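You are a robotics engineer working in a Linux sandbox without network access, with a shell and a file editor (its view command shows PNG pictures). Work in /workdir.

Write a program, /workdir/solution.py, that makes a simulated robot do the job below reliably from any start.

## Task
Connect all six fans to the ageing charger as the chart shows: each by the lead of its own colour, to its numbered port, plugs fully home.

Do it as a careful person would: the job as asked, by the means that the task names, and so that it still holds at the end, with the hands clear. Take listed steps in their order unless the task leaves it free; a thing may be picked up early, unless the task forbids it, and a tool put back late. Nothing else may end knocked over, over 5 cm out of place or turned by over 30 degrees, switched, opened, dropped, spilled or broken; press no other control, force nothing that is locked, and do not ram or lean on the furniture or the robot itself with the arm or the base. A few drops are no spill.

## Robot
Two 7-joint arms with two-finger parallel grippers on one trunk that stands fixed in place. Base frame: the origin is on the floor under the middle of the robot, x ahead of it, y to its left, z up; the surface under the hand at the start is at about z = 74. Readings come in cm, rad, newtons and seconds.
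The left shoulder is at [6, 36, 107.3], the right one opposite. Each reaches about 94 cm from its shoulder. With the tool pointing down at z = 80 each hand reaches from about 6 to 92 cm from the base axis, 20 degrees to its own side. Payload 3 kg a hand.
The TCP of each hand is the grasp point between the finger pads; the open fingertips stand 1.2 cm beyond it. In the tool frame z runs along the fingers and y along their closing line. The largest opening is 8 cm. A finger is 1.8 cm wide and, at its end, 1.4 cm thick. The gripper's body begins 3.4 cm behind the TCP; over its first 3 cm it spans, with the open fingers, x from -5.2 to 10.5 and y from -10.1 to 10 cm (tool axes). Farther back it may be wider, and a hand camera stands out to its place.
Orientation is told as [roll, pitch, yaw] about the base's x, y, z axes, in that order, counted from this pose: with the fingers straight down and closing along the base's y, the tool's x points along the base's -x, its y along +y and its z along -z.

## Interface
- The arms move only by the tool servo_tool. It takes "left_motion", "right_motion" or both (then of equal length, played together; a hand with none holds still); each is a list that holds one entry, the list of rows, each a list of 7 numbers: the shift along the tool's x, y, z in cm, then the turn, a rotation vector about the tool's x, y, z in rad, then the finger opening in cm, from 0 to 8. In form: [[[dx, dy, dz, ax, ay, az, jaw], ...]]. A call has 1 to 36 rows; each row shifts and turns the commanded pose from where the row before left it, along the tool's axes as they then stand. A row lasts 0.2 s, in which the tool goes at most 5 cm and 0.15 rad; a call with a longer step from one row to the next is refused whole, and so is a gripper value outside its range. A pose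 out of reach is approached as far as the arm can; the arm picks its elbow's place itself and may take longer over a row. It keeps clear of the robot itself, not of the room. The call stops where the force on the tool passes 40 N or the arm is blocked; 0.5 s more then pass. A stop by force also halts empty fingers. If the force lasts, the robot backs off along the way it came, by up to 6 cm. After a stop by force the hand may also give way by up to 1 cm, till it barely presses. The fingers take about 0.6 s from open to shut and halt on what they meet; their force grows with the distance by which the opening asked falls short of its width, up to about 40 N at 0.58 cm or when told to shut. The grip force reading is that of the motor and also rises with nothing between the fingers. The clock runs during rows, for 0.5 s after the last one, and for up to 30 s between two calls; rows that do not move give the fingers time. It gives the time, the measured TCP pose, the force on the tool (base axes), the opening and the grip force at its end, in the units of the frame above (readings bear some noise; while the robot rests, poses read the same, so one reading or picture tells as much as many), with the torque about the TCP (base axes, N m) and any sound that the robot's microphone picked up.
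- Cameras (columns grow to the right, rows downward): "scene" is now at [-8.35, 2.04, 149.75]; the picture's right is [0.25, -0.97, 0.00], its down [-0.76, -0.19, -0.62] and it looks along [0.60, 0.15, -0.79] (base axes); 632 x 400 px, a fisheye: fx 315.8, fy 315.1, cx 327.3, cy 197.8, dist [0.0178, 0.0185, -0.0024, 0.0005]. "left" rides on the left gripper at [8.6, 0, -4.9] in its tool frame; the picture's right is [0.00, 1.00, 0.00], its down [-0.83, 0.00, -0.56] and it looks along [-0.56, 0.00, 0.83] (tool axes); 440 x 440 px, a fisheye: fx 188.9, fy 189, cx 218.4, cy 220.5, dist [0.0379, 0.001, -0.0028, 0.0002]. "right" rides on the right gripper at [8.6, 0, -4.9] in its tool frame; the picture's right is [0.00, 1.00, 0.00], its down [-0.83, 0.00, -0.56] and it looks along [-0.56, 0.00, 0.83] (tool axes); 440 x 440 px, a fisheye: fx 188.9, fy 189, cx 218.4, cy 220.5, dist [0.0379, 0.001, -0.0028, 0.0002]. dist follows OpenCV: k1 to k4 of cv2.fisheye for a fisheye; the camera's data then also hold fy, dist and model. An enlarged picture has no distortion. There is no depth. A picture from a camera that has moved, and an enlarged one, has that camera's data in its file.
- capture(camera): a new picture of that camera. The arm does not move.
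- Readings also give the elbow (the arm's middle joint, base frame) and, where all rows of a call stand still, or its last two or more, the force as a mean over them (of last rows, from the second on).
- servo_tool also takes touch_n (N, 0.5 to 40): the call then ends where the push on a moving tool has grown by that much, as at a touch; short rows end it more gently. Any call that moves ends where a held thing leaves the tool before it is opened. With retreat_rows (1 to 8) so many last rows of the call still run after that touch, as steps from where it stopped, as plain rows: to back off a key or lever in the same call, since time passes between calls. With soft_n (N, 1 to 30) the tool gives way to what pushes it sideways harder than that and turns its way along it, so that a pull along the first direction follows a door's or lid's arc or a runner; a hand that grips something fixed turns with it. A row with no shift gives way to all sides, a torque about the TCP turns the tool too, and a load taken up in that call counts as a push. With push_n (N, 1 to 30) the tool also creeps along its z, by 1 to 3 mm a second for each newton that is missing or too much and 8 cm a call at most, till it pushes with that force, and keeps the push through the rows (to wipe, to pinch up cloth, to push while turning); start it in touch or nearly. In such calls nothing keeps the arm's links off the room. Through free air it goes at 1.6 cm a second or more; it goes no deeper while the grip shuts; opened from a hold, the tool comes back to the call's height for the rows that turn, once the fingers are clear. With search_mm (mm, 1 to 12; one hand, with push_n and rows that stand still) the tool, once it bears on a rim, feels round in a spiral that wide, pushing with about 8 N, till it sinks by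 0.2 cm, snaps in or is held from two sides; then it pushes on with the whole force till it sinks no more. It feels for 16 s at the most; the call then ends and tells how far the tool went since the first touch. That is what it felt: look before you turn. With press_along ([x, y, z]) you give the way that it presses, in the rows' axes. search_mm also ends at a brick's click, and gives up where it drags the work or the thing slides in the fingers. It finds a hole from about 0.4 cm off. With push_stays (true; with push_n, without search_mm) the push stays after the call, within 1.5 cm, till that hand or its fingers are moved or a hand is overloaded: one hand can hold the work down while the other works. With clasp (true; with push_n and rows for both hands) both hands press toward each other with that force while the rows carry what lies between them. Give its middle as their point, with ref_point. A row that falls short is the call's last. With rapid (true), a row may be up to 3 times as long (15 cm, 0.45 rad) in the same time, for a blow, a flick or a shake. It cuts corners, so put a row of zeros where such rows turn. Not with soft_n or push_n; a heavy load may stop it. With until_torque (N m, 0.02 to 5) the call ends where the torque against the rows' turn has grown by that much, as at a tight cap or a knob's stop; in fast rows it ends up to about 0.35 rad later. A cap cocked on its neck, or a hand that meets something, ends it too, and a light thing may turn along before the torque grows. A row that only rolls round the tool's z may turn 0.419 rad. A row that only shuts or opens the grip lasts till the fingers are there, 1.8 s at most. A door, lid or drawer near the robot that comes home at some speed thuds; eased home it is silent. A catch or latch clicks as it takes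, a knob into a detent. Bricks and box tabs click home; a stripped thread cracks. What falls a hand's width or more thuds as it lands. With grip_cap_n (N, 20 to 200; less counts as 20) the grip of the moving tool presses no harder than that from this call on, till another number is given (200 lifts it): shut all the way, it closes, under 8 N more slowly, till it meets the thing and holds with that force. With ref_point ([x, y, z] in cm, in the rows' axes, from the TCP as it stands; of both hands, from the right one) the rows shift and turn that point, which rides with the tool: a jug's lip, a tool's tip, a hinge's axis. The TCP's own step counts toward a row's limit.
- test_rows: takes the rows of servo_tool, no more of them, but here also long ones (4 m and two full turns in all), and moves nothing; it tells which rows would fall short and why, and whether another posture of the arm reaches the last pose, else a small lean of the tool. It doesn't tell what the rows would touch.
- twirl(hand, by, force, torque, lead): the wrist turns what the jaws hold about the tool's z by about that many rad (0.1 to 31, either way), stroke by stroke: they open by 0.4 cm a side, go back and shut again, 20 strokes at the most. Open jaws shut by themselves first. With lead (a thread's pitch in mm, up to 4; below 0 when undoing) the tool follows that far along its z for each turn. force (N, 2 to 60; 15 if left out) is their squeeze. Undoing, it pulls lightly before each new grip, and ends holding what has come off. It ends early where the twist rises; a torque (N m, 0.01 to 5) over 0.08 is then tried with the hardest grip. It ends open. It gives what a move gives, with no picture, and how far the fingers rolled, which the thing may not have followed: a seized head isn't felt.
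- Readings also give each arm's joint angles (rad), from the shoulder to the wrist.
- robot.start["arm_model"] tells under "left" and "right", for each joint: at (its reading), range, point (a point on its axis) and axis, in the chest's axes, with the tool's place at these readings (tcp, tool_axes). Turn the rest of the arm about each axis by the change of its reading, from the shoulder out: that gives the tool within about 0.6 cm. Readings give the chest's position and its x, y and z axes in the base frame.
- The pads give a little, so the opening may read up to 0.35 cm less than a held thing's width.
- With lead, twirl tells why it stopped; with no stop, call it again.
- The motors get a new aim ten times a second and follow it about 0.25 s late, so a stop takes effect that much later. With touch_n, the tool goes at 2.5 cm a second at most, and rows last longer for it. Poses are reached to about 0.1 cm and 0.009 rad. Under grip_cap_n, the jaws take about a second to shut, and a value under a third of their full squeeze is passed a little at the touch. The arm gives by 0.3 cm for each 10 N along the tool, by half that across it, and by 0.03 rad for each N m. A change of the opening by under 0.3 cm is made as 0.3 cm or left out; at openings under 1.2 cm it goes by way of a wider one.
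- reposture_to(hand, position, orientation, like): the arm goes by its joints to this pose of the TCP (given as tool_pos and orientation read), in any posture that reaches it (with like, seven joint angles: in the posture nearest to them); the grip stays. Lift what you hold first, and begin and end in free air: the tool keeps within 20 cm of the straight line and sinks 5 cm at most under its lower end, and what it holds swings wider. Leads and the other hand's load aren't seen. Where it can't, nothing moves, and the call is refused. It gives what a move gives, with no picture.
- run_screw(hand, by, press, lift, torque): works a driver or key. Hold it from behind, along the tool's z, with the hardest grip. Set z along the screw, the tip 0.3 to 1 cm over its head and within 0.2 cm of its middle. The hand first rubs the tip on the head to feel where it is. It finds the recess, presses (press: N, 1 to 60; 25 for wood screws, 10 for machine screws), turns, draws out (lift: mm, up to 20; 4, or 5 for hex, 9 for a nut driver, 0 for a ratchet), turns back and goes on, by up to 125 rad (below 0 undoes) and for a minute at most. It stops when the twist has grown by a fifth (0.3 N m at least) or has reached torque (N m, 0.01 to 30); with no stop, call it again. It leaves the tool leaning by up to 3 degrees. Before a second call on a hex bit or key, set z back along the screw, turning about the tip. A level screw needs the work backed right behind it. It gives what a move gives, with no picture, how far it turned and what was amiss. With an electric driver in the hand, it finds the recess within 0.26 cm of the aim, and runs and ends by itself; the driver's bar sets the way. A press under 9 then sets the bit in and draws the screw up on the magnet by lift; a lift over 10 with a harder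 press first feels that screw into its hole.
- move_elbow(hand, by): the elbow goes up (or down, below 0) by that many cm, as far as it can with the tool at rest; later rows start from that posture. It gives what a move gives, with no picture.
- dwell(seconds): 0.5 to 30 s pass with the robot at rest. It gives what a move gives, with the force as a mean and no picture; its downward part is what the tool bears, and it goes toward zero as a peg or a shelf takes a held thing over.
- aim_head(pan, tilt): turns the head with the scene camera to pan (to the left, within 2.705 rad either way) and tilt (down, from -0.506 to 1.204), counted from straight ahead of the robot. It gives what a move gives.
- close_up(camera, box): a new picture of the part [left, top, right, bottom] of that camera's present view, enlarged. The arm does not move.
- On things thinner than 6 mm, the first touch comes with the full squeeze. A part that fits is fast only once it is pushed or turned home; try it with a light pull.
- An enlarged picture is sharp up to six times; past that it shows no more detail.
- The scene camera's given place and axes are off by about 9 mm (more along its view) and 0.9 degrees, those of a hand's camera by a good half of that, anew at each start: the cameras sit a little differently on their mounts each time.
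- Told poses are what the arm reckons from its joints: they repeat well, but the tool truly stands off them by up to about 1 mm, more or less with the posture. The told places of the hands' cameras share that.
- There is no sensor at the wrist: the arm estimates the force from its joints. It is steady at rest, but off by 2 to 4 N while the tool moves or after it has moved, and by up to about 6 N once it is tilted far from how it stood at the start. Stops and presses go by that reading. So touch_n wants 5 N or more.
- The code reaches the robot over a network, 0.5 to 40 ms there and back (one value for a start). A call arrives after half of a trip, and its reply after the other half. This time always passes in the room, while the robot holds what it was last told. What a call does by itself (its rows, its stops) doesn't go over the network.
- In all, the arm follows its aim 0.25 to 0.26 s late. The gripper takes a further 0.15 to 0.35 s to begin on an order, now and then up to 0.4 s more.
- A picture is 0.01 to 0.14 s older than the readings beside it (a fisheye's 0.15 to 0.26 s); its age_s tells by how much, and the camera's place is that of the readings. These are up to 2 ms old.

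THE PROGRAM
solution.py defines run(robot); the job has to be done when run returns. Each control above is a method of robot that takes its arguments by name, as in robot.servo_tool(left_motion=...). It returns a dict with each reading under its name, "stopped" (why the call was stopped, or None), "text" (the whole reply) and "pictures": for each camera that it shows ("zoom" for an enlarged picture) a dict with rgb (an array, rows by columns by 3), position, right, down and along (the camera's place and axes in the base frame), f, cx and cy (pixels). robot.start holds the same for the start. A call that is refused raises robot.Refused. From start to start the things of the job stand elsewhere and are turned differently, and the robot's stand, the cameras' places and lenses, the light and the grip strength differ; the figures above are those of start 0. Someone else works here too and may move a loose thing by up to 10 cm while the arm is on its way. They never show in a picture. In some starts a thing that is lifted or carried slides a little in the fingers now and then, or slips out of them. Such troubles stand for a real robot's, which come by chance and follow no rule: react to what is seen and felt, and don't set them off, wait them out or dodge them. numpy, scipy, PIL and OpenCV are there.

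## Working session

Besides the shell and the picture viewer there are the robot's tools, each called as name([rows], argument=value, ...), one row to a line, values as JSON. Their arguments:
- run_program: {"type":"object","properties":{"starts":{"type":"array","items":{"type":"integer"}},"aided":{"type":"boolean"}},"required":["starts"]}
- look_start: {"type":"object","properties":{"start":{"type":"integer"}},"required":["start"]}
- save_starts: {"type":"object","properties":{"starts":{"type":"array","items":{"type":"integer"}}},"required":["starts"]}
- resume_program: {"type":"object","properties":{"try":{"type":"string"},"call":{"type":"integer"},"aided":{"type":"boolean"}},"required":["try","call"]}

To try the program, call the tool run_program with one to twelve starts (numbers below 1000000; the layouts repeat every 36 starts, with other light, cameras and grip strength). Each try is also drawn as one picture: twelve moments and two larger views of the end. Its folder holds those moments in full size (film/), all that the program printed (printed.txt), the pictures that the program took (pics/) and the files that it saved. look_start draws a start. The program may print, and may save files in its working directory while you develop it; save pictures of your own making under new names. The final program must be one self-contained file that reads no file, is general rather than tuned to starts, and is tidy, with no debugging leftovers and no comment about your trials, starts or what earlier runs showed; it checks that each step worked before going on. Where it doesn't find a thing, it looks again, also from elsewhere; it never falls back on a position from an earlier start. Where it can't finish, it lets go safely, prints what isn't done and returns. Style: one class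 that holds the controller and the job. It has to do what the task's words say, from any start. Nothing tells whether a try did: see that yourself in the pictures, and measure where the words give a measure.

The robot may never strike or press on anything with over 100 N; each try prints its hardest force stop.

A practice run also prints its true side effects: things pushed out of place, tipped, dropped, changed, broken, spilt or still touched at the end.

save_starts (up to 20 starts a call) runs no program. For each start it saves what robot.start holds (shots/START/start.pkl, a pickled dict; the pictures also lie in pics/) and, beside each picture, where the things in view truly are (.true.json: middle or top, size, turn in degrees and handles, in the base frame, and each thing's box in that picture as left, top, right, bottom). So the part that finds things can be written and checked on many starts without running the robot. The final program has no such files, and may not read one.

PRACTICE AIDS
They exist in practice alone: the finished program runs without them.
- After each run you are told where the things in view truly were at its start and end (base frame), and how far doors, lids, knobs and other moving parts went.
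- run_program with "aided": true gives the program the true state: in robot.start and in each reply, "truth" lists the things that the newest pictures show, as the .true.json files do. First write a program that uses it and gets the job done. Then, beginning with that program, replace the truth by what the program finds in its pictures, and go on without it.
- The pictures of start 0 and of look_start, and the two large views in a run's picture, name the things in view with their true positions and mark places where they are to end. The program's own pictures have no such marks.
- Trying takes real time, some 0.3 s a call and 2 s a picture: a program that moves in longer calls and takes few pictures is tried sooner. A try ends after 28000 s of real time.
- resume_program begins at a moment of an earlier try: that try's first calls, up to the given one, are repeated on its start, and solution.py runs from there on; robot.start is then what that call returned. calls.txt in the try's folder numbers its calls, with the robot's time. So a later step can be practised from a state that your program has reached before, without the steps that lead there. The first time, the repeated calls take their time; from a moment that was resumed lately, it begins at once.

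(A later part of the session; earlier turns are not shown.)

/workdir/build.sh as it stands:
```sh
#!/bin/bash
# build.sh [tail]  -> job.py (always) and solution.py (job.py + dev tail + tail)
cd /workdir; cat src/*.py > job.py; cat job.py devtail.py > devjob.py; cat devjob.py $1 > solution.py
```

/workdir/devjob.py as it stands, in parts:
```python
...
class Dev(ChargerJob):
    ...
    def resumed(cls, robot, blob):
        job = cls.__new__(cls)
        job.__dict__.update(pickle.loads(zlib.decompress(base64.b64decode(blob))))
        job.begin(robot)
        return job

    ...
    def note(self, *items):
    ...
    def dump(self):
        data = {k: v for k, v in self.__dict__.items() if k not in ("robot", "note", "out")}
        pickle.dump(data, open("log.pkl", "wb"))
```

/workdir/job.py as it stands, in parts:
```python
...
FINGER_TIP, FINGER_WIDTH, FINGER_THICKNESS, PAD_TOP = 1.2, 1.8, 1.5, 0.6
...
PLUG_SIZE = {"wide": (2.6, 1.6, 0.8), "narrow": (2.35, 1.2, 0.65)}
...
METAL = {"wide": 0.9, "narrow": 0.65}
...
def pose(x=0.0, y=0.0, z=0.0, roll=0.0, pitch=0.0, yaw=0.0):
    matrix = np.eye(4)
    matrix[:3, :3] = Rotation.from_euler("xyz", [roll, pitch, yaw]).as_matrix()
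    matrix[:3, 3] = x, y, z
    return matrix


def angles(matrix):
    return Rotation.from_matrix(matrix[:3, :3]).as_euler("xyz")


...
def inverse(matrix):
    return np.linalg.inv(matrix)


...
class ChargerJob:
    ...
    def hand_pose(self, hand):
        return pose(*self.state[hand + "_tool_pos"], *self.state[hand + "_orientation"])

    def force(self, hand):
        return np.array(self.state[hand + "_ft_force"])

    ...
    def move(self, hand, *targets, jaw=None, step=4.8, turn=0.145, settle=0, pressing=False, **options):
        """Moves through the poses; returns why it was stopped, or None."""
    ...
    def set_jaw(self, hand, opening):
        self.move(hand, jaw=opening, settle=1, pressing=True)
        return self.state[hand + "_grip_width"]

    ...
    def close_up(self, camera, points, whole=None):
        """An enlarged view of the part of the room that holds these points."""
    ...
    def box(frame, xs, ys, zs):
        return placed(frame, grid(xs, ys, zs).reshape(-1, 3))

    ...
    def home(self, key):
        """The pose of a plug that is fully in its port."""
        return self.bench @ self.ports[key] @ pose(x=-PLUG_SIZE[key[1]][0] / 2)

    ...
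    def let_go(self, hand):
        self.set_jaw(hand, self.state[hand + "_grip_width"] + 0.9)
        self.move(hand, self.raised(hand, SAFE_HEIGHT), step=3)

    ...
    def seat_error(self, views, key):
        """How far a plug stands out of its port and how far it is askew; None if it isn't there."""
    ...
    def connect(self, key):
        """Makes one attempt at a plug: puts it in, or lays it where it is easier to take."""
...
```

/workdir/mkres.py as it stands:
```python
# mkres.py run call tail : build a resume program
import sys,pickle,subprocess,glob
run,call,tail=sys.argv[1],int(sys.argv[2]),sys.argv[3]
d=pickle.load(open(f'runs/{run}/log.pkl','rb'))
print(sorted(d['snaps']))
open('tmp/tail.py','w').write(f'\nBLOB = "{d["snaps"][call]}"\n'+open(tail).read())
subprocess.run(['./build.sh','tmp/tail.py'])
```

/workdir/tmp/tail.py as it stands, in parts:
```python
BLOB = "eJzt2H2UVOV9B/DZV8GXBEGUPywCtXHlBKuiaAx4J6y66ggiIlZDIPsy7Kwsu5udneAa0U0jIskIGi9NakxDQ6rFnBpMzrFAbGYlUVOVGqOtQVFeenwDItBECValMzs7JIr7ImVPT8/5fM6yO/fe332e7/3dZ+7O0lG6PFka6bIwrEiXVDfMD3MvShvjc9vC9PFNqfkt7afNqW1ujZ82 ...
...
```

```bash
cd /workdir && cat src/50_grasp.py
```

```text
    # ---------------------------------------------------------------- what lies round a plug

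    def strands(self, views, plug, key):
        """For each colour, the points round a plug at which the views agree on a cable or another plug."""
        heights = np.arange(-1.5, 6, 0.16)
        points = placed(pose(*plug[:2, 3], TABLE_Z, yaw=angles(plug)[2]), grid(np.arange(-8.5, 5, CELL), np.arange(-6, 6, CELL), heights))
        labels = []
        for view in views:
            label = np.pad(self.labels(view, plug, key), 1, constant_values=UNSEEN)
            pixels = np.clip(self.project(view, points).round() + 1, 0, np.array(label.shape[::-1]) - 1).astype(int)
            labels.append(label[pixels[..., 1], pixels[..., 0]])
        labels = np.array(labels)
        excused = ((labels == UNSEEN) & (heights < 4)) | ((labels != BARE) & (heights < plug[2, 3] - TABLE_Z + 0.2))
        before_face = placed(inverse(self.bench), points)[..., 0] < -0.5
        found = {}
        for index, colour in enumerate(COLOURS):
            votes = labels == index
            taken = before_face & (votes.sum(0) > 1) & (votes | excused | ((labels == ITSELF) & (colour == key[0]))).all(0)
            runs = ndimage.label(taken, np.pad(np.ones((1, 1, 3)), ((1, 1), (1, 1), (0, 0))))[0][taken] - 1
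            middles = np.array([np.bincount(runs, axis) / np.bincount(runs) for axis in points[taken].T]).T
            found[colour] = middles[(np.bincount(runs) > 1) & (middles[:, 2] > TABLE_Z - 0.3)]
        return found

    @staticmethod
    def follow_cable(points, plug, kind):
        """Poses along the cable that leaves a plug, and which of the points lie on it."""
        course = [plug @ pose(x=-PLUG_SIZE[kind][0] / 2 - back) for back in (0.1, 0.7)]
        while len(course) < 12:
            near = points[np.linalg.norm((points - placed(course[-1], [-0.7, 0, 0])) * [1, 1, 0.6], axis=1) < 0.5]
            if len(near) < 3:
                break
            x, y, z = course[-2][:3, 3] - near.mean(0)
            course.append(pose(*near.mean(0), pitch=-np.arctan2(z, np.hypot(x, y)), yaw=np.arctan2(y, x)))
        gaps = np.linalg.norm((points[:, None] - np.array(course)[:, :3, 3]) * [1, 1, 0.6], axis=2)
        return course[3::2], gaps.min(1) < 0.65

    def surroundings(self, views, key):
        """Places to hold a plug's own cable by, and the points of all else that lies or hangs round it."""
        strands = self.strands(views, self.plugs[key], key)
        course, own = self.follow_cable(strands[key[0]], self.plugs[key], key[1])
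        strands[key[0]] = strands[key[0]][~own]
        return course, np.concatenate(list(strands.values()))

    # ---------------------------------------------------------------- picking up and laying down

    def has_neighbour(self, key):
        return any(0 < abs(self.ports[key][1, 3] - self.ports[other][1, 3]) < 4 for other in self.seated)

    def holds_for(self, key):
        """Where along the plug the fingers may stand while it goes in, the best place first."""
        if key[1] == "narrow":
            return -0.8, -0.4, -1.2, -0.1
        return (REAR_HOLD,) if self.has_neighbour(key) else (-1.1, -0.7, -1.4, -0.3, REAR_HOLD)

    def home(self, key):
        """The pose of a plug that is fully in its port."""
        return self.bench @ self.ports[key] @ pose(x=-PLUG_SIZE[key[1]][0] / 2)

    def reaches_port(self, hand, key):
        return self.overreach(hand, self.home(key) @ pose(self.holds_for(key)[0] + 0.5, 0, 1)) < 1

    def body_clears(self, target):
        """Whether the gripper's hub, rail and camera keep off the table, the charger, the fans and the seated plugs."""
        solids = [self.box(self.bench, [0, 1.5], np.arange(-31, 31.1, 0.5), [7.3])]
        solids += [self.box(self.home(key), [-2.2, -1.2, 0], [-0.8, 0.8], [0.4]) for key in self.seated]
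        x, y, z = placed(inverse(target), np.concatenate(solids)).T
        hub, rail = (np.hypot(x, y) < 5.45) & (z > 4.05), (np.abs(x) < 2) & (np.abs(y) < 10.4) & (z > 3)
        return not (hub | rail).any() and self.box(target, [-10.5, 2], [-10, 10], [3.2])[:, 2].min() > TABLE_Z + 1.2

    def grips(self, hand, key, course):
        """All ways to take a plug, as (name, cost, pose of the hand, width of what it holds, whether it can go in so)."""
        plug = self.plugs[key]
        _, width, height = PLUG_SIZE[key[1]]
        holds = self.holds_for(key) if self.reaches_port(hand, key) else ()
        places = [(along, plug @ pose(x=along), width, height) for along in dict.fromkeys(holds + (-0.5, 0.2, -1.2, 0.9, REAR_HOLD))]
        places += [(-3.0 - index, place, 0.6, 0.5) for index, place in enumerate(course)]
        for (along, place, wide, high), tip, skew, lean in itertools.product(
                places, (LOW_TIP, HIGH_TIP), (0, 0.15, -0.15, 0.3, -0.3, 0.6, -0.6), (1, 0)):
            _, pitch, yaw = angles(place)
            on_cable = along < REAR_HOLD
            if tip == HIGH_TIP and along <= REAR_HOLD or not -2.6 < (yaw + skew) * SIDE[hand] < 1.3:
                continue
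            target = pose(*place[:3, 3], pitch=pitch * lean * (not on_cable), yaw=yaw + skew) @ pose(z=FINGER_TIP + tip - high / 2)
            lowest = self.box(target, [-FINGER_WIDTH / 2, FINGER_WIDTH / 2], [0], [-FINGER_TIP])[:, 2].min() - TABLE_Z
            target = pose(z=(0.05 if on_cable else tip) - lowest if place[2, 3] < TABLE_Z + 0.5 else max(0, tip - lowest) - 0.2 * on_cable) @ target
            direct = along in holds and abs(skew) < (0.2 if along == REAR_HOLD else 0.4) and abs(pitch * (1 - lean)) < 0.1
            cost = 0.1 * holds.index(along) if direct else 2 + 0.1 * abs(along + 0.5) + on_cable
            if self.body_clears(target) and self.overreach(hand, target) < 1:
                across = wide / np.cos(skew) + FINGER_WIDTH * abs(np.tan(skew))
                yield (along, tip), cost + 0.8 * (tip == HIGH_TIP) + 2 * abs(skew) - 0.01 * lean, target, across, direct

    def choose_grip(self, hand, key, course, others):
        """The least crowded way to take a plug: (name, pose of the hand, opening, whether it can go in so)."""
        low = others[others[:, 2] < self.plugs[key][2, 3] + PLUG_SIZE[key[1]][2] / 2 + 0.25]
        choices = []
        for name, cost, target, across, direct in self.grips(hand, key, course):
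            x, y, z = placed(inverse(target), low).T
            for play in (0.4, 0.22):
                hit = (np.abs(x) < FINGER_WIDTH / 2 + 0.05) & (np.abs(y) < across / 2 + play + FINGER_THICKNESS) & (z > -FINGER_TIP - 0.08)
                crowding = min(6 * hit.sum() * CELL ** 2, 3 + hit.sum() * CELL ** 2)
                choices.append((cost + crowding + 0.2 * (play < 0.3) + 3 * (name in self.barred[key]), name, target, across + 2 * play, direct))
        best = min(choices, key=lambda choice: choice[0], default=None)
        self.note("grip", best and (round(best[0], 2), best[1], round(best[3], 2), best[4], angles(inverse(self.plugs[key]) @ best[2])))
        return best and best[1:]

    def way_in(self, over, opening, others):
        """Where the shut fingers can come down to push aside the cables that hang over a plug; None if none does."""
        x, y, z = placed(inverse(over), others).T
        x, y = x[z > -FINGER_TIP - 0.1], y[z > -FINGER_TIP - 0.1]

        def crowding(ahead, aside, gap):
            return ((np.abs(x - ahead) < FINGER_WIDTH / 2 + 0.4) & (np.abs(y - aside) < gap / 2 + FINGER_THICKNESS + 0.4)).sum()

        if crowding(0, 0, opening) < 4:
            return None
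        shifts = grid(np.arange(-4, 3.1, 0.5), np.arange(-4, 4.1, 0.5)).reshape(-1, 2)
        entries = (over @ pose(*shift) for shift in sorted(shifts, key=lambda shift: np.linalg.norm(shift) + 0.5 * crowding(*shift, 0)))
        return next(filter(self.body_clears, entries), over)

    def take(self, hand, key, target, opening, others):
        """Comes down round a plug and shuts the fingers on it; returns whether they hold something."""
        top = self.plugs[key][2, 3] + PLUG_SIZE[key[1]][2] / 2
        over = pose(z=max(0.5, top + FINGER_TIP + 0.2 - target[2, 3])) @ target
        entry = self.way_in(over, opening, others)
        self.note("entry", None if entry is None else (inverse(over) @ entry)[:2, 3])
        first = over if entry is None else entry
        if self.move(hand, lifted(first, SAFE_HEIGHT), first @ pose(z=5.5), jaw=opening if entry is None else 0, settle=1):
            return False
        if self.move(hand, first @ pose(z=1.5), first @ pose(z=0.5), first, step=2, settle=1 + (entry is None)):
            return False
        if entry is not None and (self.move(hand, over, step=0.8, settle=1) or self.move(hand, jaw=opening, settle=3)):
            return False
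        lag = pose(*(over - self.hand_pose(hand))[:3, 3])
        self.move(hand, lag @ target, step=0.2, touch_n=7, settle=1, pressing=True)
        short = (inverse(target) @ self.hand_pose(hand))[2, 3]
        self.note("down", lag[:3, 3], (inverse(target) @ self.hand_pose(hand))[:3, 3])
        return short < 0.45 and self.set_jaw(hand, 0) > 0.12

    def let_go(self, hand):
        self.set_jaw(hand, self.state[hand + "_grip_width"] + 0.9)
        self.move(hand, self.raised(hand, SAFE_HEIGHT), step=3)

    def free_spot(self, hand, key, held):
        """A clear place near a loose plug from which it can be taken to its port, with its cable drawn rather than pushed there."""
        here = inverse(self.bench) @ self.plugs[key]
        self.hover(hand, placed(self.bench, [here[0, 3] - 4, here[1, 3], 26]))
        view = self.read_table(self.close_up(hand, self.box(self.bench, [-26, -2], here[1, 3] + np.array([-16, 16]), [0])))
        others = view["clutter"] * (1 - 0.8 * cv2.dilate(view["masks"][key[0]], np.ones((5, 5))))
        cell = 0.25
        xs, ys = np.arange(-30, -2, cell), np.arange(-46, 46, cell)
        layers = np.array([self.top_view([view], lambda _: others, self.bench @ pose(z=z), xs, ys) for z in (0.2, 0.6, 1.0)])
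        crowding = sum(ndimage.uniform_filter(np.abs(layers).max(0), (int(long / cell), int(wide / cell)), mode="constant", cval=1) * weight
                       for long, wide, weight in ((4, 6, 40), (6, 8, 10)))
        x, y = np.moveaxis(grid(xs + 1, ys), -1, 0)
        anchor = placed(here, [-15, 0, 0])
        slack = 15 - np.hypot(x - anchor[0], y - anchor[1])
        cost = crowding + 0.15 * np.hypot(x - here[0, 3], y - here[1, 3]) + 0.6 * np.maximum(slack, 0) + 0.02 * np.abs(y - self.ports[key][1, 3])
        yaws = np.clip(np.arctan2(y - anchor[1], x - anchor[0]), -0.3, 0.3)
        takers = [taker for taker in HANDS if self.reaches_port(taker, key)]
        for index in np.argsort(np.where(x > -6.5, np.inf, cost), axis=None)[:4000]:
            spot = self.bench @ pose(x.flat[index], y.flat[index], PLUG_SIZE[key[1]][2] / 2, yaw=yaws.flat[index])
            grip, next_grip = spot @ inverse(held), spot @ pose(-0.8, 0, 0.9)
            if (max(self.overreach(hand, grip) - 1, min((self.overreach(taker, next_grip) for taker in takers), default=0)) < 0
                    and self.body_clears(grip) and self.body_clears(pose(x=0.5) @ next_grip)):
                return spot
        return self.plugs[key]

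    def lay_down(self, hand, key, held, spot, height):
        """Carries the plug at that height to a spot of the table, and leaves it there."""
        target = pose(z=0.1) @ spot @ inverse(held)
        target = lifted(target, FINGER_TIP + 0.2 + FINGER_WIDTH / 2 * abs(np.sin(angles(target)[1])))
        self.note("lay", placed(inverse(self.bench), spot[:3, 3]), angles(spot)[2])
        self.move(hand, self.raised(hand, height), lifted(target, height), pose(z=1) @ target, step=1.5)
        self.move(hand, target, step=0.25, touch_n=7, settle=1)
        self.let_go(hand)
        self.plugs[key] = spot
```

```bash
cd /workdir && cat src/60_insert.py src/70_job.py
```

```text
    # ---------------------------------------------------------------- plugging in

    def holding(self, hand, kind):
        return -0.36 < self.state[hand + "_grip_width"] - PLUG_SIZE[kind][1] < 0.08

    def measure_held(self, hand, key, held, port):
        """Looks at the plug between the fingers and at its port; returns its pose in the hand (None if unsure) and the view."""
        kind = key[1]
        corners = self.box(self.hand_pose(hand) @ held, [-2.8, 2.2], [-1.6, 1.6], [-0.8, 0.8])
        view = self.close_up(hand, np.concatenate([corners, self.box(port, [0], [-1.2, 1.2], [-0.8, 0.8])]))
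        fingers, gap = view["hand"], self.state[hand + "_grip_width"]

        def hidden(points):
            rays = view["pose"][:3, 3] + (points - view["pose"][:3, 3]) * np.linspace(0.6, 1, 60)[:, None, None]
            x, y, z = np.moveaxis(placed(inverse(fingers), rays), -1, 0)
            return ((np.abs(x) < 1.0) & (z > -1.3) & (np.abs(y) - gap / 2 > np.where(z < PAD_TOP, -0.1, 0.7))).any(0)

        like = self.likeness(view, fingers @ held, key)
        if like is None:
            return None, view
        trust = np.array([0.15, 0.05, 0.04, 0.01 if gap < PLUG_SIZE[kind][1] - 0.05 else 0.1, 0.02, 0.005])
        plug, share = self.fit_plug([view], [like], fingers @ held, kind, trust, hidden)
        self.note("held", share, gap, (inverse(fingers) @ plug)[:3, 3], angles(inverse(fingers) @ plug), "prior", held[:3, 3], angles(held))
        self.note("keep", dict(held=held, fit=inverse(fingers) @ plug, key=key))
        return (inverse(fingers) @ plug if share > 0.6 else None), view

    def push_home(self, hand, key, held, port):
        """Pushes the held plug into the port from just before it; returns whether it snapped in."""
        metal = METAL[key[1]]

        def at(depth):
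            return port @ pose(x=depth - metal - PLUG_SIZE[key[1]][0] / 2) @ inverse(held)

        self.move(hand, at(-0.5), step=0.8, settle=2)
        lag = pose(*(at(-0.5) - self.hand_pose(hand))[:3, 3] * [0, 1, 1])
        snaps = self.sounds.count("snap")
        stopped = self.move(hand, lag @ at(-0.3), lag @ at(metal + 0.75), step=0.17, touch_n=27, settle=1, pressing=True)
        reached = inverse(at(metal)) @ self.hand_pose(hand)
        self.note("push", lag[1:3, 3], reached[:3, 3], angles(reached), self.force(hand), self.state.get("heard"))
        if self.sounds.count("snap") == snaps:
            self.move(hand, at(-2), step=0.8, pressing=True)
            return False
        if not stopped:
            self.move(hand, lag @ at(metal + reached[0, 3] + 0.03), step=0.4, settle=1, pressing=True)
        return True

    def withdraw(self, hand, key, held):
        """Opens the fingers just enough to slide them off the seated plug, and rises."""
        length, width, _ = PLUG_SIZE[key[1]]
        self.set_jaw(hand, max(self.state[hand + "_grip_width"] + 0.33, width + (0.2 if self.has_neighbour(key) else 0.6)))
        if self.has_neighbour(key):
            overlap = FINGER_WIDTH / 2 + length / 2 - held[0, 3]
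            self.move(hand, pose(*-self.bench[:3, 0] * (overlap + 0.5)) @ self.aim[hand], step=0.5, pressing=True)
        self.move(hand, pose(z=1.5) @ self.aim[hand], self.raised(hand, SAFE_HEIGHT), step=2.5)

    def fit_to_push(self, key, held):
        roll, pitch, _ = angles(held)
        overlap = FINGER_WIDTH / 2 + PLUG_SIZE[key[1]][0] / 2 - held[0, 3]
        return abs(roll) < 0.22 and abs(pitch) < 0.2 and 0.15 < overlap < (0.65 if self.has_neighbour(key) else 2.3)

    def plug_in(self, hand, key, held):
        """Takes the held plug to its port and pushes it in; returns whether it is home."""
        kind = key[1]
        port = self.bench @ self.ports[key]
        standoff = port @ pose(x=-2.1 - METAL[kind] - PLUG_SIZE[kind][0] / 2)
        if self.move(hand, pose(z=1.5) @ self.aim[hand], self.raised(hand, CARRY_HEIGHT), lifted(standoff @ inverse(held), CARRY_HEIGHT), step=3):
            return False
        for rise in (0.08, 0.25, -0.08):
            if self.move(hand, standoff @ inverse(held), step=1.5, settle=STILL) or not self.holding(hand, kind):
                return False
            held, view = self.measure_held(hand, key, held, port)
            if held is None or not self.fit_to_push(key, held):
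                return False
            mouth = self.find_port(view, port[:3, 3], kind, (0.35, 0.3))
            self.note("mouth", None if mouth is None else mouth - port[:3, 3])
            shift = np.zeros(3) if mouth is None else mouth - port[:3, 3]
            if self.push_home(hand, key, held, pose(*shift) @ port @ pose(z=rise)):
                self.withdraw(hand, key, held)
                return True
        return False

    def press_home(self, hand, key):
        """Presses on the back of a plug in its port, with a finger either side of its sleeve."""
        back = self.home(key) @ pose(-PLUG_SIZE[key[1]][0] / 2 - FINGER_WIDTH / 2, 0, 0.8)
        before = back @ pose(x=-1.1)
        self.move(hand, self.raised(hand, SAFE_HEIGHT), lifted(before, SAFE_HEIGHT), before @ pose(z=2), jaw=1.6)
        if not self.move(hand, before, step=0.5, touch_n=7, settle=1):
            self.set_jaw(hand, 0.72)
            self.move(hand, back @ pose(x=0.75), step=0.2, touch_n=22, settle=1, pressing=True)
            self.note("press", key, (inverse(back) @ self.hand_pose(hand))[:3, 3], self.force(hand), self.state.get("heard"))
            self.move(hand, before, step=0.8, pressing=True)
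        self.let_go(hand)

    def seat_error(self, views, key):
        """How far a plug stands out of its port and how far it is askew; None if it isn't there."""
        home = self.home(key)
        likes = [self.likeness(view, home, key) for view in views]
        if any(like is None for like in likes):
            return None
        plug, share = self.fit_plug(views, likes, home, key[1], np.array([0.3, 0.2, 0.2, 0.05, 0.1, 0.1]))
        front = placed(inverse(home) @ plug, [PLUG_SIZE[key[1]][0] / 2, 0, 0]) - [PLUG_SIZE[key[1]][0] / 2, 0, 0]
        self.note("seat", key, share, front, angles(inverse(home) @ plug))
        if share < 0.35 or np.abs(front[1:]).max() > 0.4:
            return None
        return -front[0], np.abs(angles(inverse(home) @ plug)[1:]).max()

    def check_ports(self):
        """Looks at all plugs that should be in; forgets those that aren't, and returns those that need a press."""
        slack = []
        for ports in (FAN_PORTS[:3], CHARGER_PORTS[:3], CHARGER_PORTS[3:], FAN_PORTS[3:]):
            keys = [key for key in self.seated if tuple(self.ports[key][:3, 3]) in ports]
            if not keys:
                continue
            middle = np.mean(ports, 0) - [1.5, 0, 0]
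            hand = min(HANDS, key=lambda hand: self.overreach(hand, self.bench @ pose(*middle)))
            self.use(hand)
            views = []
            for aside in (-4, 4):
                self.hover(hand, placed(self.bench, [-6, middle[1] + aside, 18]))
                views.append(self.close_up(hand, np.concatenate([self.box(self.home(key), [-3, 2], [-2, 2], [0]) for key in keys])))
            for key in keys:
                error = self.seat_error(views, key)
                if error is None:
                    self.seated.remove(key)
                elif error[0] > 0.12 or error[1] > 0.09:
                    slack.append((hand, key))
        self.sounds = ""
        return slack

    # ---------------------------------------------------------------- the job

    def choose_hand(self, key):
        def cost(hand):
            pick = self.overreach(hand, self.plugs[key] @ pose(self.holds_for(key)[0], 0, 0.9))
            port = self.overreach(hand, self.home(key))
            return max(pick, port, -4) + 20 * (pick > 0.8) + 10 * (not self.reaches_port(hand, key)) - 1.5 * (hand == self.active) + 0.01 * port

        return min(HANDS, key=cost)

    def hindrance(self, key, other):
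        """How much the cable of a plug, once that is in its port, will be in the way of taking another."""
        port = self.ports[key][:2, 3]
        way = placed(inverse(self.bench) @ self.plugs[key], [-20, 0, 0])[:2] - port
        share = np.linspace(0, 1, 25)[:, None]
        cable = port + (1 - share) ** 2 * [-3, 0] + 2 * share * (1 - share) * [-13, 0] + share ** 2 * way * 22 / np.linalg.norm(way)
        grip = placed(inverse(self.bench) @ self.plugs[other], [-1, 0, 0])[:2]
        outer = abs(self.ports[key[0], "narrow"][1, 3]) > abs(self.ports[other[0], "narrow"][1, 3])
        return np.exp(-(np.linalg.norm(cable - grip, axis=1).min() / 3.5) ** 2) * np.interp(grip[0], [-13, -8], [3, 1]) + 0.04 * outer

    def next_plug(self):
        """The first plug of the order that hangs the fewest cables over plugs that are still loose."""
        keys = frozenset(key for key in self.plugs if self.attempts[key] < ATTEMPTS)
        hindrance = {pair: self.hindrance(*pair) for pair in itertools.permutations(keys, 2)}

        def cost(first, rest):
            return sum(hindrance[first, other] for other in rest - {first}) + least(rest - {first})

        @functools.lru_cache(None)
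        def least(rest):
            return min((cost(first, rest) for first in rest), default=0)

        return min(sorted(keys), default=None, key=lambda key: cost(key, keys) + 0.03 * (self.choose_hand(key) != self.active)
                   + 0.7 * max(self.attempts[key] - 3, 0))

    def search_table(self):
        """Looks over the table while a loose plug's place is unknown."""
        for hand in sorted(HANDS, key=lambda hand: hand != self.active):
            if len(self.plugs) + len(self.seated) < len(self.ports):
                self.map_leads(self.look_over(hand))

    def connect(self, key):
        """Makes one attempt at a plug: puts it in, or lays it where it is easier to take."""
        self.attempts[key] += 1
        hand = self.choose_hand(key)
        self.use(hand)
        views = self.inspect(hand, key)
        if views is None:
            return
        course, others = self.surroundings(views, key)
        self.note("keep", dict(plug=self.plugs[key], key=key, seated=set(self.seated)))
        grip = self.choose_grip(hand, key, course, others)
        if grip is None:
            return
        name, target, opening, direct = grip
        spot = None if direct else self.free_spot(hand, key, inverse(target) @ pose(*self.plugs[key][:3, 3], yaw=angles(target)[2]))
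        if not self.take(hand, key, target, opening, others):
            self.barred[key].add(name)
            self.let_go(hand)
            return
        self.barred[key].clear()
        lying = inverse(self.hand_pose(hand)) @ self.plugs[key]
        held = pose(lying[0, 3], 0, lying[2, 3], pitch=angles(lying)[1])
        height = 3.5
        self.note("took", self.state[hand + "_grip_width"], held[:3, 3])
        if direct and self.holding(hand, key[1]) and self.fit_to_push(key, held):
            if self.plug_in(hand, key, held):
                self.seated.add(key)
                del self.plugs[key]
                return
            height = CARRY_HEIGHT
        if self.state[hand + "_grip_width"] < 0.12:
            self.let_go(hand)
            del self.plugs[key]
            return
        self.lay_down(hand, key, held, self.plugs[key] if spot is None else spot, height)

    def work(self):
        """Plugs in all that is loose and checks the ports, till nothing is amiss or nothing more can be done."""
        for _ in range(4):
            self.search_table()
            while (key := self.next_plug()) is not None:
                self.note("=====", key)
                self.connect(key)
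                if "pop" in self.sounds:
                    self.check_ports()
                self.search_table()
            slack = self.check_ports()
            if len(self.seated) == len(self.ports) and not slack:
                return
            for hand, key in slack:
                self.use(hand)
                self.press_home(hand, key)
```

```bash
cd /workdir && ls runs | tail -8 && python3 brief.py 8 0 | cut -c1-330
```

```text
018_start8
019_start0
020_start0
021_start0
022_start0
022_start1
022_start15
022_start8
## 022_start8
#29 purple N R s1.00 @-8.5 -8.2 0.4 rpy -0.0 0.0 -0.2 | g -0.0 -0.8 0.1 w1.09 | h s1.00 0.88 -0.88 rp -0.00 -0.02 | p 0.24 ok
#47 purple W R s0.96 @-7.9 -4.2 0.4 rpy -0.0 0.0 -0.2 | g -0.0 -1.1 0.1 w1.53 | h s1.00 1.15 -0.88 rp 0.00 -0.01 | p 0.09 ok
#65 yellow W R s1.00 @-12.9 12.7 0.5 rpy -0.0 0.1 0.2 | g 0.6 -0.3 0.1 w1.53 | h s0.60 0.34 -0.93 rp 0.01 0.00 | lay -12.9 12.7 0.2 [#80 stop row 5 ( touch 7]
#82 yellow W R s1.00 @-12.9 12.8 0.5 rpy 0.0 0.0 0.3 | g 0.8 -1.1 0.4 w1.48 | h s0.96 1.16 -1.22 rp -0.00 -0.01 | p 0.17 ok
#100 yellow N L s1.00 @-13.3 16.9 0.4 rpy -0.0 0.0 0.3 | g -0.0 -0.8 0.1 w1.09 | h s0.85 0.66 -0.95 rp -0.00 -0.04 | p 0.17 ok
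#119 green N L s1.00 @-4.5 6.5 0.3 rpy 0.0 0.0 -0.4 | g 0.5 -1.2 0.1 skew0.1 [#127 fell short left [0.267 0.243 0.397] [ 0.005 -0.019 0.004] t: 184.3] [#129 fell short left [-0.063 -0.017 -0.579] [-0.003 0.021 -0. ] t: 187.2]
#129 green N L s1.00 @-4.5 6.5 0.3 rpy 0.1 0.0 -0.4 | g 1.3 -1.2 0.4 skew0.1 w1.09 | h s1.00 1.29 -1.28 rp -0.00 -0.04 | p 0.25 ok
#147 green W R s0.87 @-6.6 1.8 0.5 rpy 0.0 0.0 0.2 | g -0.0 -1.1 0.1 entry 0.0 0.5 w1.48 | h s0.96 1.13 -0.97 rp 0.00 -0.00 | p 0.08 ok
#168 white W R s0.86 @-7.4 -16.3 0.5 rpy -0.0 0.0 -0.2 | g -0.0 -1.8 0.1 entry 1.0 -1.0 w1.53 | h s1.00 1.81 -0.86 rp 0.01 0.00 | p 0.09 ok
#189 white N R s0.95 @-8.0 -20.3 0.4 rpy -0.0 -0.0 -0.1 | g -0.0 -0.8 0.1 w1.09 | h s0.56 0.73 -0.93 rp 0.00 -0.01 | lay -8.0 -20.3 -0.1
#206 white N R s0.95 @-7.8 -20.3 0.4 rpy -0.1 -0.0 -0.3 | g -0.0 -0.8 0.1 w1.09 | h s0.50 0.83 -0.91 rp -0.00 -0.02 | lay -7.8 -20.3 -0.3
#223 white N R s1.00 @-7.7 -20.3 0.4 rpy 0.0 0.0 -0.4 | g -0.0 -0.8 0.1 w1.09 | h s0.88 0.82 -0.89 rp -0.00 -0.02 | p 0.18 ok
#241 blue W R s0.79 @-6.7 21.5 0.4 rpy 0.0 0.0 -0.3 | g 2.8 -0.5 0.4 INDIRECT entry -1.5 1.0 w1.48 | lay -8.0 30.5 0.3
#259 blue W R s1.00 @-8.2 30.6 0.4 rpy 0.0 0.0 0.3 | g -0.0 -1.8 0.1 w1.48 | h s1.00 1.81 -0.92 rp 0.01 -0.01 | p 0.08 ok
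#278 pink W R s0.99 @-5.7 -29.1 0.4 rpy -0.0 0.0 -0.1 | g -0.0 -1.8 0.1 w1.48 | h s1.00 1.84 -0.92 rp 0.00 -0.01 | p -0.18 FAIL | h s1.00 1.80 -0.94 rp 0.00 0.01 | p -0.22 FAIL | h s1.00 1.75 -0.98 rp 0.00 0.06 | p -0.46 FAIL | lay -5.7 -29.1 -0.1
#308 pink W R s1.00 @-6.1 -29.0 0.4 rpy -0.0 0.0 -0.2 | g 1.8 -1.8 0.1 entry 0.0 0.5 w1.48 | h s1.00 1.81 -0.99 rp 0.01 0.01 | p -0.25 FAIL | h s1.00 1.79 -1.01 rp 0.01 0.03 | p -0.59 FAIL | h s0.69 2.02 -0.98 rp 0.00 0.02 | p -0.33 FAIL | lay -6.1 -29.0 -0.2
#340 pink W R s0.99 @-6.4 -28.9 0.4 rpy -0.0 0.0 -0.2 | g 2.5 -1.8 0.1 entry 0.0 0.5 down -0.10 0.01 0.16 w1.48 | h s1.00 1.97 -1.03 rp 0.00 -0.00 | p -0.13 FAIL | h s1.00 1.93 -1.08 rp 0.00 0.05 | p -0.68 FAIL [#364 fell short right [-0.524 0.07 0.15 ] [-0. -0.002 0.004] t: 539.6] | lay -6.4 -28.9 -0.2 [#367 stop row 1 ( LIMIT 
#368 pink W R s0.99 @-6.5 -28.9 0.4 rpy -0.0 0.0 -0.3 | g 2.9 0.9 0.1 INDIRECT skew0.3 w1.53 | lay -9.2 -34.5 -0.3 [#382 stop row 5 ( touch 7]
#384 blue N L s1.00 @-5.3 25.2 0.3 rpy 0.1 -0.0 -0.1 | g 0.8 -0.8 0.4 w1.09 | h s1.00 0.82 -1.26 rp -0.00 -0.01 | p 0.24 ok
#403 pink N R s1.00 @-7.0 -32.4 0.4 rpy 0.0 0.0 -0.6 | g 1.5 -0.8 0.1 entry 0.0 0.0 w1.09 | h s1.00 0.84 -1.00 rp 0.00 -0.01 | p 0.24 ok
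#424 pink W R s0.90 @-8.1 -35.3 0.4 rpy 0.1 0.0 -1.0 | g 3.3 -1.2 0.1 INDIRECT skew0.6 w1.61 | lay -10.5 -36.8 -0.3
#440 pink W R s0.93 @-9.5 -37.4 0.4 rpy 0.1 0.0 -1.0 | g 0.3 -1.8 0.1 skew-0.1 w1.53 | h s0.62 1.94 -0.83 rp -0.01 -0.00 [#455 stop row 13 touch 27] | p -0.66 FAIL | h s0.54 1.90 -0.84 rp -0.02 0.00 | lay -9.5 -37.4 -1.0
#462 pink W R s0.95 @-9.2 -37.4 0.4 rpy 0.0 0.0 -1.1 | g -0.0 -1.8 0.1 w1.53 | h s1.00 1.97 -0.80 rp -0.00 -0.01 | p -0.07 FAIL | h s1.00 1.95 -0.84 rp -0.00 0.03 | p -0.08 FAIL | h s1.00 1.92 -0.91 rp -0.00 0.10 | p -0.23 FAIL | lay -9.2 -37.4 -1.1
#492 pink W R s0.94 @-9.1 -37.2 0.5 rpy -0.0 0.1 -1.2 | g -0.0 -1.8 0.1 w1.48 | h s1.00 2.04 -0.90 rp -0.00 -0.02 | p -0.01 ok 
     #516 seat green n s0.97 0.21 -0.10 -0.17 0.06 -0.05 
     #516 seat blue n s0.82 0.29 0.22 -0.32 0.07 0.06 
     #516 seat yellow n s1.00 0.23 -0.01 -0.12 0.02 0.00 
     #525 seat purple w s0.99 0.00 -0.01 0.01 -0.03 0.10 
     #529 seat pink n s1.00 0.20 0.06 -0.04 0.01 -0.01 
     #529 seat purple n s0.98 0.20 0.06 -0.05 0.02 0.03 
     #529 seat white n s1.00 0.12 0.07 -0.05 0.01 0.00 [#533 press ('purple', 'wide') [ 0.088 0.073 -0.089] [-13.6 -2. 3.8] None] 
     #541 seat green n s0.95 0.24 -0.05 -0.11 0.02 -0.02 
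     #541 seat blue n s0.81 0.29 0.24 -0.34 0.06 0.05 
     #541 seat yellow n s1.00 0.21 0.00 -0.12 0.02 0.01 
     #554 seat pink n s1.00 0.19 0.09 0.04 0.02 -0.02 
     #554 seat purple n s0.98 0.19 0.02 0.02 0.02 0.02 
     #554 seat white n s0.99 0.11 0.07 0.01 0.01 -0.00
## 022_start0
#29 purple N R s1.00 @-8.5 -8.3 0.4 rpy 0.1 0.0 -0.1 | g -0.0 -0.8 0.1 entry 0.0 0.0 [#40 stop row 4 ( touch 7] down -0.04 -0.03 0.66
#42 purple N R s1.00 @-8.5 -8.3 0.4 rpy 0.0 0.0 -0.1 | g 0.1 -0.4 0.1 entry 0.0 0.0 [#53 stop row 5 ( touch 7] down 0.05 0.04 0.67
#55 purple N R s1.00 @-8.5 -8.3 0.4 rpy -0.1 -0.0 -0.1 | g 0.2 -1.2 0.1 entry -0.0 0.0 w1.07 | h s1.00 1.26 -0.93 rp 0.00 -0.04 | p 0.22 ok
#75 purple W R s1.00 @-8.2 -4.6 0.5 rpy 0.0 0.0 -0.1 | g -0.0 -1.1 0.1 w1.50 | h s1.00 1.21 -0.90 rp 0.01 0.00 | p 0.14 ok
#93 green N L s0.99 @-13.0 4.7 0.3 rpy -0.1 -0.0 0.4 | g -0.0 -0.8 0.1 w1.07 | h s1.00 0.63 -0.98 rp -0.00 -0.04 | p 0.08 ok
#112 green W L s1.00 @-8.8 0.7 0.4 rpy 0.0 0.0 1.0 | g 1.1 -1.1 0.4 skew-0.1 w1.48 | h s1.00 1.34 -1.21 rp 0.00 -0.02 | p 0.13 ok
#130 yellow W L s0.89 @-7.4 14.9 0.4 rpy 0.1 0.0 -0.0 | g 0.2 -1.4 0.1 entry 0.0 1.0 w1.50 | h s1.00 1.42 -0.89 rp 0.00 -0.00 | p 0.04 ok
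#150 yellow N L s1.00 @-7.1 18.9 0.3 rpy 0.1 -0.0 0.0 | g -0.0 -0.8 0.1 w1.07 | h s0.94 0.81 -0.99 rp -0.00 -0.02 | p 0.16 ok
#168 white W R s0.84 @-7.4 -17.1 0.5 rpy 0.1 0.0 0.6 | g -0.0 -1.8 0.1 w1.50 | h s0.96 1.76 -0.92 rp 0.00 -0.02 | p 0.07 ok
#188 pink W R s1.00 @-13.5 -22.6 0.6 rpy 0.0 0.1 0.2 | g -0.0 -1.8 0.1 w1.48 | h s1.00 1.80 -0.89 rp 0.00 -0.02 | p -0.17 FAIL | h s1.00 1.77 -0.90 rp 0.00 -0.02 | p -0.19 FAIL | h s1.00 1.75 -0.92 rp -0.00 0.01 | p -0.24 FAIL | lay -13.5 -22.6 0.2
#218 pink W R s1.00 @-13.8 -22.5 0.6 rpy 0.0 0.1 0.2 | g 2.6 0.2 0.1 INDIRECT entry 0.0 -0.0 w1.50 | lay -13.5 -17.5 0.3 [#234 stop row 5 ( touch 7]
#236 pink W R s1.00 @-13.4 -17.5 0.6 rpy 0.0 0.1 0.5 | g -0.0 -1.8 0.1 w1.50 | h s0.97 1.85 -0.92 rp 0.00 -0.01 | p -0.12 FAIL | h s1.00 1.86 -0.93 rp 0.00 -0.01 | p -0.11 FAIL | h s1.00 1.80 -0.99 rp -0.00 0.08 [#261 stop row 15 touch 27] | p -0.20 FAIL | lay -13.4 -17.5 0.5
#266 white N R s0.83 @-4.9 -20.6 0.4 rpy 0.1 0.0 0.7 | g 2.7 -1.8 0.1 INDIRECT skew-0.3 w1.10 | lay -7.8 -18.0 0.3
#282 pink N R s0.00 @-14.8 -18.4 0.5 rpy 0.0 0.0 -2.4
#291 pink W R s1.00 @-13.3 -17.4 0.6 rpy 0.1 0.1 0.5 | g -0.0 -1.8 0.1 w1.50 | h s0.94 1.84 -0.87 rp 0.00 -0.01 | p -0.12 FAIL | h s1.00 1.83 -0.89 rp 0.01 0.01 [#311 stop row 13 touch 27] | p -0.71 FAIL | h s0.68 2.34 -0.78 rp 0.00 -0.01 | lay -13.3 -17.4 0.5
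#318 white N R s0.82 @-7.8 -17.5 0.4 rpy -0.1 0.0 0.9 | g 0.6 -0.8 0.1 skew-0.3 w1.07 | h s0.94 0.75 -0.90 rp 0.00 -0.04 | p 0.30 ok
#336 pink N
#340 blue W L s0.98 @-7.8 27.0 0.4 rpy -0.1 -0.0 0.0 | g -0.0 -1.8 0.1 w1.50 | h s1.00 1.80 -0.86 rp 0.00 -0.02 | p 0.02 ok
#360 blue N L s1.00 @-7.6 30.9 0.3 rpy -0.1 -0.0 0.3 | g -0.0 -0.8 0.1 w1.10 | h s1.00 0.78 -0.95 rp -0.00 -0.01 | p 0.20 ok
#378 pink W L s1.00 @-10.1 -17.3 0.6 rpy 0.0 0.1 0.2 | g 0.3 -1.8 0.1 w1.50 | h s1.00 1.82 -0.92 rp 0.00 -0.02 [#393 stop row 15 touch 27] | p -0.36 FAIL | h s1.00 1.65 -0.89 rp -0.00 -0.09 [#398 stop row 15 touch 27] | p -0.11 ok
#401 pink N R s1.00 @-10.8 -24.0 0.6 rpy 0.0 0.2 -1.0 | g 0.3 -0.8 0.1 skew0.1 entry 0.0 0.0 w1.07 | h s0.95 0.96 -0.96 rp -0.00 -0.04 | p 0.23 ok 
     #427 seat green n s0.98 0.27 0.01 -0.01 -0.01 -0.01 
     #431 seat green w s0.97 -0.06 0.06 0.04 -0.02 -0.12 
     #431 seat white w s0.99 -0.05 -0.01 -0.01 -0.01 0.09 
     #436 seat purple w s0.98 -0.06 -0.00 0.07 -0.04 0.10 
     #436 seat yellow w s1.00 -0.06 0.04 0.02 -0.03 -0.09 
     #440 seat white n s0.99 0.09 0.08 -0.04 0.02 0.00 [#445 press ('green', 'wide') [ 0.049 -0.088 -0.19 ] [-21.2 4.4 3.9] None] [#452 press ('white', 'wide') [ 0.044 -0.078 -0.25 ] [-18.8 4.9 2.4] None] [#460 press ('purple', 'wide') [0.126 0.05 0.022] [-11.7 0.8 2.9] None] 
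     #468 seat green n s0.98 0.24 0.02 0.02 0.01 -0.01 
     #477 seat yellow w s1.00 -0.02 0.04 -0.03 -0.03 -0.08
```

```bash
cd /workdir && grep -n " push " runs/022_start8/notes.txt | cut -c1-200; echo; grep -n " push " runs/022_start0/notes.txt | cut -c1-200; cat mv.py; sed -n 1,400p runs/022_start8/calls.txt | sed -n 290,300p | cut -c1-250
```

```text
25:63 #44 push [-0.053 -0.009] [ 0.236 -0.004 -0.067] [0.002 0.007 0.005] [-11.7   1.2   2.7] snap
34:88 #62 push [ 0.056 -0.037] [ 0.085  0.027 -0.102] [-0.004  0.011 -0.   ] [-17.2  -2.4   5.9] snap
52:140 #97 push [-0.031  0.084] [ 0.169  0.014 -0.042] [-0.005  0.01   0.004] [-16.6  -2.5   5.5] snap
61:170 #116 push [-0.163  0.185] [ 0.17  -0.098 -0.019] [ 0.008  0.015 -0.003] [-19.9   1.8   5.3] snap
93:208 #144 push [-0.029 -0.096] [ 0.247 -0.142 -0.045] [ 0.004  0.007 -0.004] [-13.    2.2   3.2] snap
102:241 #165 push [0.011 0.053] [ 0.077 -0.019 -0.053] [-0.002  0.014  0.006] [-18.1  -5.1   4.5] snap
111:271 #185 push [ 0.115 -0.029] [ 0.089  0.069 -0.15 ] [-0.     0.012  0.001] [-15.9  -3.4   4.7] snap
136:344 #238 push [0.008 0.013] [ 0.185 -0.005 -0.03 ] [-0.     0.01   0.003] [-12.    0.2   4.6] snap
152:396 #274 push [-0.006  0.044] [ 0.081  0.019 -0.073] [-0.002  0.007  0.005] [-8.6 -0.9  4. ] snap
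161:425 #293 push [-0.034  0.012] [-0.179  0.007 -0.194] [-0.003  0.012  0.011] [-17.2  -3.6   5. ] None
164:433 #298 push [-0.064  0.018] [-0.218  0.016 -0.107] [-0.007  0.011  0.012] [-19.4  -3.8   3.7] None
167:441 #303 push [-0.026  0.007] [-0.456  0.048 -0.311] [-0.004  0.02   0.003] [-21.8  -1.8   2.4] None
177:477 #325 push [-0.08   0.046] [-0.246  0.013 -0.084] [-0.005  0.006  0.008] [-18.   -2.6   4.3] None
180:485 #330 push [-0.056  0.019] [-0.593  0.021 -0.493] [-0.005  0.024 -0.001] [-20.2  -0.6  -3.9] None
183:493 #335 push [-0.067 -0.05 ] [-0.332  0.039 -0.164] [-0.001  0.01   0.003] [-13.6  -2.3   1.5] None
193:528 #357 push [-0.046 -0.086] [-0.128  0.038 -0.064] [-0.003  0.005  0.007] [-11.5  -2.7   3.3] None
196:537 #362 push [-0.054 -0.153] [-0.683  0.056 -0.613] [-0.002  0.021  0.006] [-17.9  -1.1  -2.1] None
224:594 #400 push [-0.065 -0.238] [ 0.239 -0.086 -0.109] [-0.001  0.006  0.002] [-14.    1.2   3.3] snap
233:627 #421 push [-0.047  0.041] [ 0.239 -0.021 -0.028] [ 0.002  0.005 -0.002] [-14.6  -0.1   3.6] snap
250:675 #455 push [-0.034 -0.011] [-0.657  0.038 -0.51 ] [-0.009  0.022  0.007] [ 2.6 -0.4  1.1] None
261:714 #477 push [-0.029 -0.148] [-0.075  0.051 -0.212] [0.001 0.009 0.007] [-19.8  -3.1   4.5] None
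264:722 #482 push [-0.102 -0.136] [-0.082  0.005 -0.191] [0.005 0.01  0.011] [-19.7  -3.    5.1] None
267:730 #487 push [-0.078 -0.065] [-0.235  0.069 -0.343] [0.001 0.014 0.006] [-21.   -1.4   2.3] None
277:768 #507 push [-0.124 -0.023] [-0.006  0.016 -0.147] [0.003 0.007 0.007] [-16.8  -2.4   4.6] snap

37:98 #72 push [0.056 0.022] [ 0.222  0.093 -0.034] [-0.002  0.003 -0.008] [-11.7  -0.2   2.4] snap
46:122 #90 push [ 0.003 -0.016] [ 0.135  0.046 -0.004] [ 0.001  0.008 -0.   ] [-14.4  -0.7   4.3] snap
55:152 #109 push [-0.034 -0.021] [ 0.078 -0.097  0.005] [ 0.002  0.011 -0.001] [-18.9   1.4   5.6] snap
64:179 #127 push [-0.045 -0.107] [ 0.133 -0.066 -0.042] [0.006 0.005 0.007] [-18.   3.   5.] snap
73:207 #147 push [ 0.03  -0.114] [ 0.04  -0.101 -0.007] [0.004 0.004 0.001] [-17.2   2.8   2.3] snap
82:232 #165 push [-0.007 -0.102] [ 0.162 -0.094  0.005] [-0.007  0.01   0.002] [-14.3   0.5   2.9] snap
91:262 #184 push [-0.038 -0.008] [ 0.074  0.028 -0.091] [-0.004  0.007 -0.006] [-16.4  -0.1   4.2] snap
100:290 #203 push [0.023 0.025] [-0.171  0.038 -0.138] [-0.004  0.008  0.004] [-21.1  -2.2   7.1] None
103:298 #208 push [0.002 0.052] [-0.192  0.05  -0.215] [-0.005  0.014  0.002] [-22.   -4.3   7.1] None
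106:306 #213 push [-0.013  0.146] [-0.238 -0.005 -0.064] [-0.005  0.013  0.   ] [-20.6  -3.7   5.5] None
124:362 #251 push [0.015 0.048] [-0.121  0.046 -0.14 ] [-0.004  0.011  0.01 ] [-24.2  -4.2   7.5] None
127:371 #256 push [-0.021  0.044] [-0.114  0.022 -0.105] [-0.002  0.01   0.007] [-21.5  -5.1   6.5] None
131:379 #261 push [-0.1    0.024] [-0.196 -0.009 -0.129] [-0.006  0.014  0.008] [-1.1 -1.2  0.7] None
150:442 #306 push [-0.007  0.073] [-0.123  0.038 -0.074] [-0.001  0.012  0.002] [-22.6  -3.4   7.7] None
154:450 #311 push [-0.006  0.085] [-0.707 -0.019 -0.507] [-0.006  0.023 -0.004] [-0.2 -0.5  2.4] None
165:482 #333 push [-0.069 -0.011] [0.3   0.049 0.002] [ 0.005  0.001 -0.003] [-10.5   0.3   4. ] snap
175:516 #356 push [-0.01   0.013] [ 0.022 -0.051 -0.062] [0.    0.016 0.001] [-21.3   2.9   5.7] snap
184:543 #375 push [0.011 0.103] [ 0.199  0.017 -0.04 ] [-0.     0.013  0.004] [-10.   -1.6   2.7] snap
194:570 #393 push [-0.102  0.028] [-0.359 -0.168 -0.176] [0.002 0.017 0.005] [-3.7  0.7  1.5] None
198:578 #398 push [-0.02   0.074] [-0.108 -0.092 -0.124] [ 0.002  0.014 -0.005] [-5.7  3.5  2. ] snap
207:611 #419 push [-0.072 -0.045] [ 0.232 -0.008 -0.056] [-0.003  0.003 -0.005] [-9.5  0.2  1.8] snap
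# mv.py run size cols call,call,... | tagprefix[:slice]
import sys,pickle,numpy as np,cv2,glob,os
from PIL import Image
run,size,cols,sel=sys.argv[1],int(sys.argv[2]),int(sys.argv[3]),sys.argv[4]
if '_' not in run: run=sorted(glob.glob(f'runs/*_start{run}'))[-1][5:]
calls=[l.split() for l in open(f'runs/{run}/calls.txt')]
pics=sorted(glob.glob(f'runs/{run}/pics/*.png'),key=lambda f:int(os.path.basename(f).split('_')[0]))
pics=[f for f in pics if not os.path.basename(f).startswith('000')]
shots=[int(c[0]) for c in calls if c[3] in('close_up','capture')]
by=dict(zip(shots[-len(pics):],pics))
want=[]
for s in sel.split(','):
    if '-' in s: a,b=map(int,s.split('-')); want+=[c for c in by if a<=c<=b]
    else: want.append(max(c for c in by if c<=int(s)))
ims=[]
for c in want:
    im=np.array(Image.open(by[c]).convert('RGB')); k=size/max(im.shape[:2])
    im=cv2.resize(im,None,fx=k,fy=k,interpolation=cv2.INTER_AREA if k<1 else cv2.INTER_CUBIC)
    cv2.putText(im,str(c),(4,14),0,0.5,(255,255,0),1,cv2.LINE_AA); ims.append(im)
from dev import montage
montage(ims,'tmp/m.png',cols=cols); print(run,want,len(shots),len(pics))
290 419.6 s servo_tool
291 419.6 s close_up
292 421.1 s servo_tool
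293 424.7 s servo_tool
294 426.2 s servo_tool
295 427.7 s servo_tool
296 427.7 s close_up
297 429.3 s servo_tool
298 432.8 s servo_tool
299 434.3 s servo_tool
300 435.9 s servo_tool
```

```bash
cd /workdir && cat > t4.py <<'EOF'


class X(Dev):
    def push_home(self, hand, key, held, port):
        metal = METAL[key[1]]

        def at(depth):
            return port @ pose(x=depth - metal - PLUG_SIZE[key[1]][0] / 2) @ inverse(held)

        self.move(hand, at(-0.5), step=0.8, settle=2)
        lag = pose(*(at(-0.5) - self.hand_pose(hand))[:3, 3] * [0, 1, 1])
        snaps = self.sounds.count("snap")
        stopped = self.move(hand, lag @ at(-0.3), lag @ at(metal + 0.75), step=0.17, touch_n=27, settle=1, pressing=True)
        reached = inverse(at(metal)) @ self.hand_pose(hand)
        self.note("push", lag[1:3, 3], reached[:3, 3], angles(reached), self.force(hand), self.state.get("heard"))
        def look(tag):
            v = self.close_up(hand, self.box(self.home(key), [-3, 2], [-4, 4], [-0.5, 0.5]))
            r = inverse(at(metal)) @ self.hand_pose(hand)
            self.note(tag, r[:3, 3], self.force(hand), self.state[hand + "_grip_width"], self.state.get("heard"))
            return v
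        look("pushed")
        self.move(hand, lag @ at(metal + reached[0, 3] + 0.03), step=0.4, settle=3, pressing=True)
        look("relaxed")
        self.set_jaw(hand, 1.85)
        self.call("dwell", seconds=2)
        look("open")
        self.move(hand, pose(*-self.bench[:3, 0] * 0.9) @ self.aim[hand], step=0.3, settle=3, pressing=True)
        v = look("back")
        self.call("dwell", seconds=5)
        v = look("back2")
        self.seat_error([v], key)
        self.set_jaw(hand, 0.72)
        back = self.home(key) @ pose(-PLUG_SIZE[key[1]][0] / 2 - FINGER_WIDTH / 2, 0, 0.8)
        self.move(hand, back @ pose(x=-0.8), back @ pose(x=0.75), step=0.2, touch_n=22, settle=1, pressing=True)
        self.note("press", key, (inverse(back) @ self.hand_pose(hand))[:3, 3], self.force(hand), self.state.get("heard"))
        look("pressed")
        self.move(hand, back @ pose(x=-1.1), step=0.8, pressing=True)
        v = look("after")
        self.seat_error([v], key)
        self.let_go(hand)
        raise StopIteration


def run(robot):
    job = X.resumed(robot, BLOB)
    try:
        job.connect(("pink", "wide"))
    except StopIteration:
        pass
    job.dump()
EOF
python3 mkres.py 022_start8 278 t4.py
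```

```text
[29, 47, 65, 82, 100, 119, 129, 147, 168, 189, 206, 223, 241, 259, 278, 308, 340, 368, 384, 403, 424, 440, 462, 492]
```

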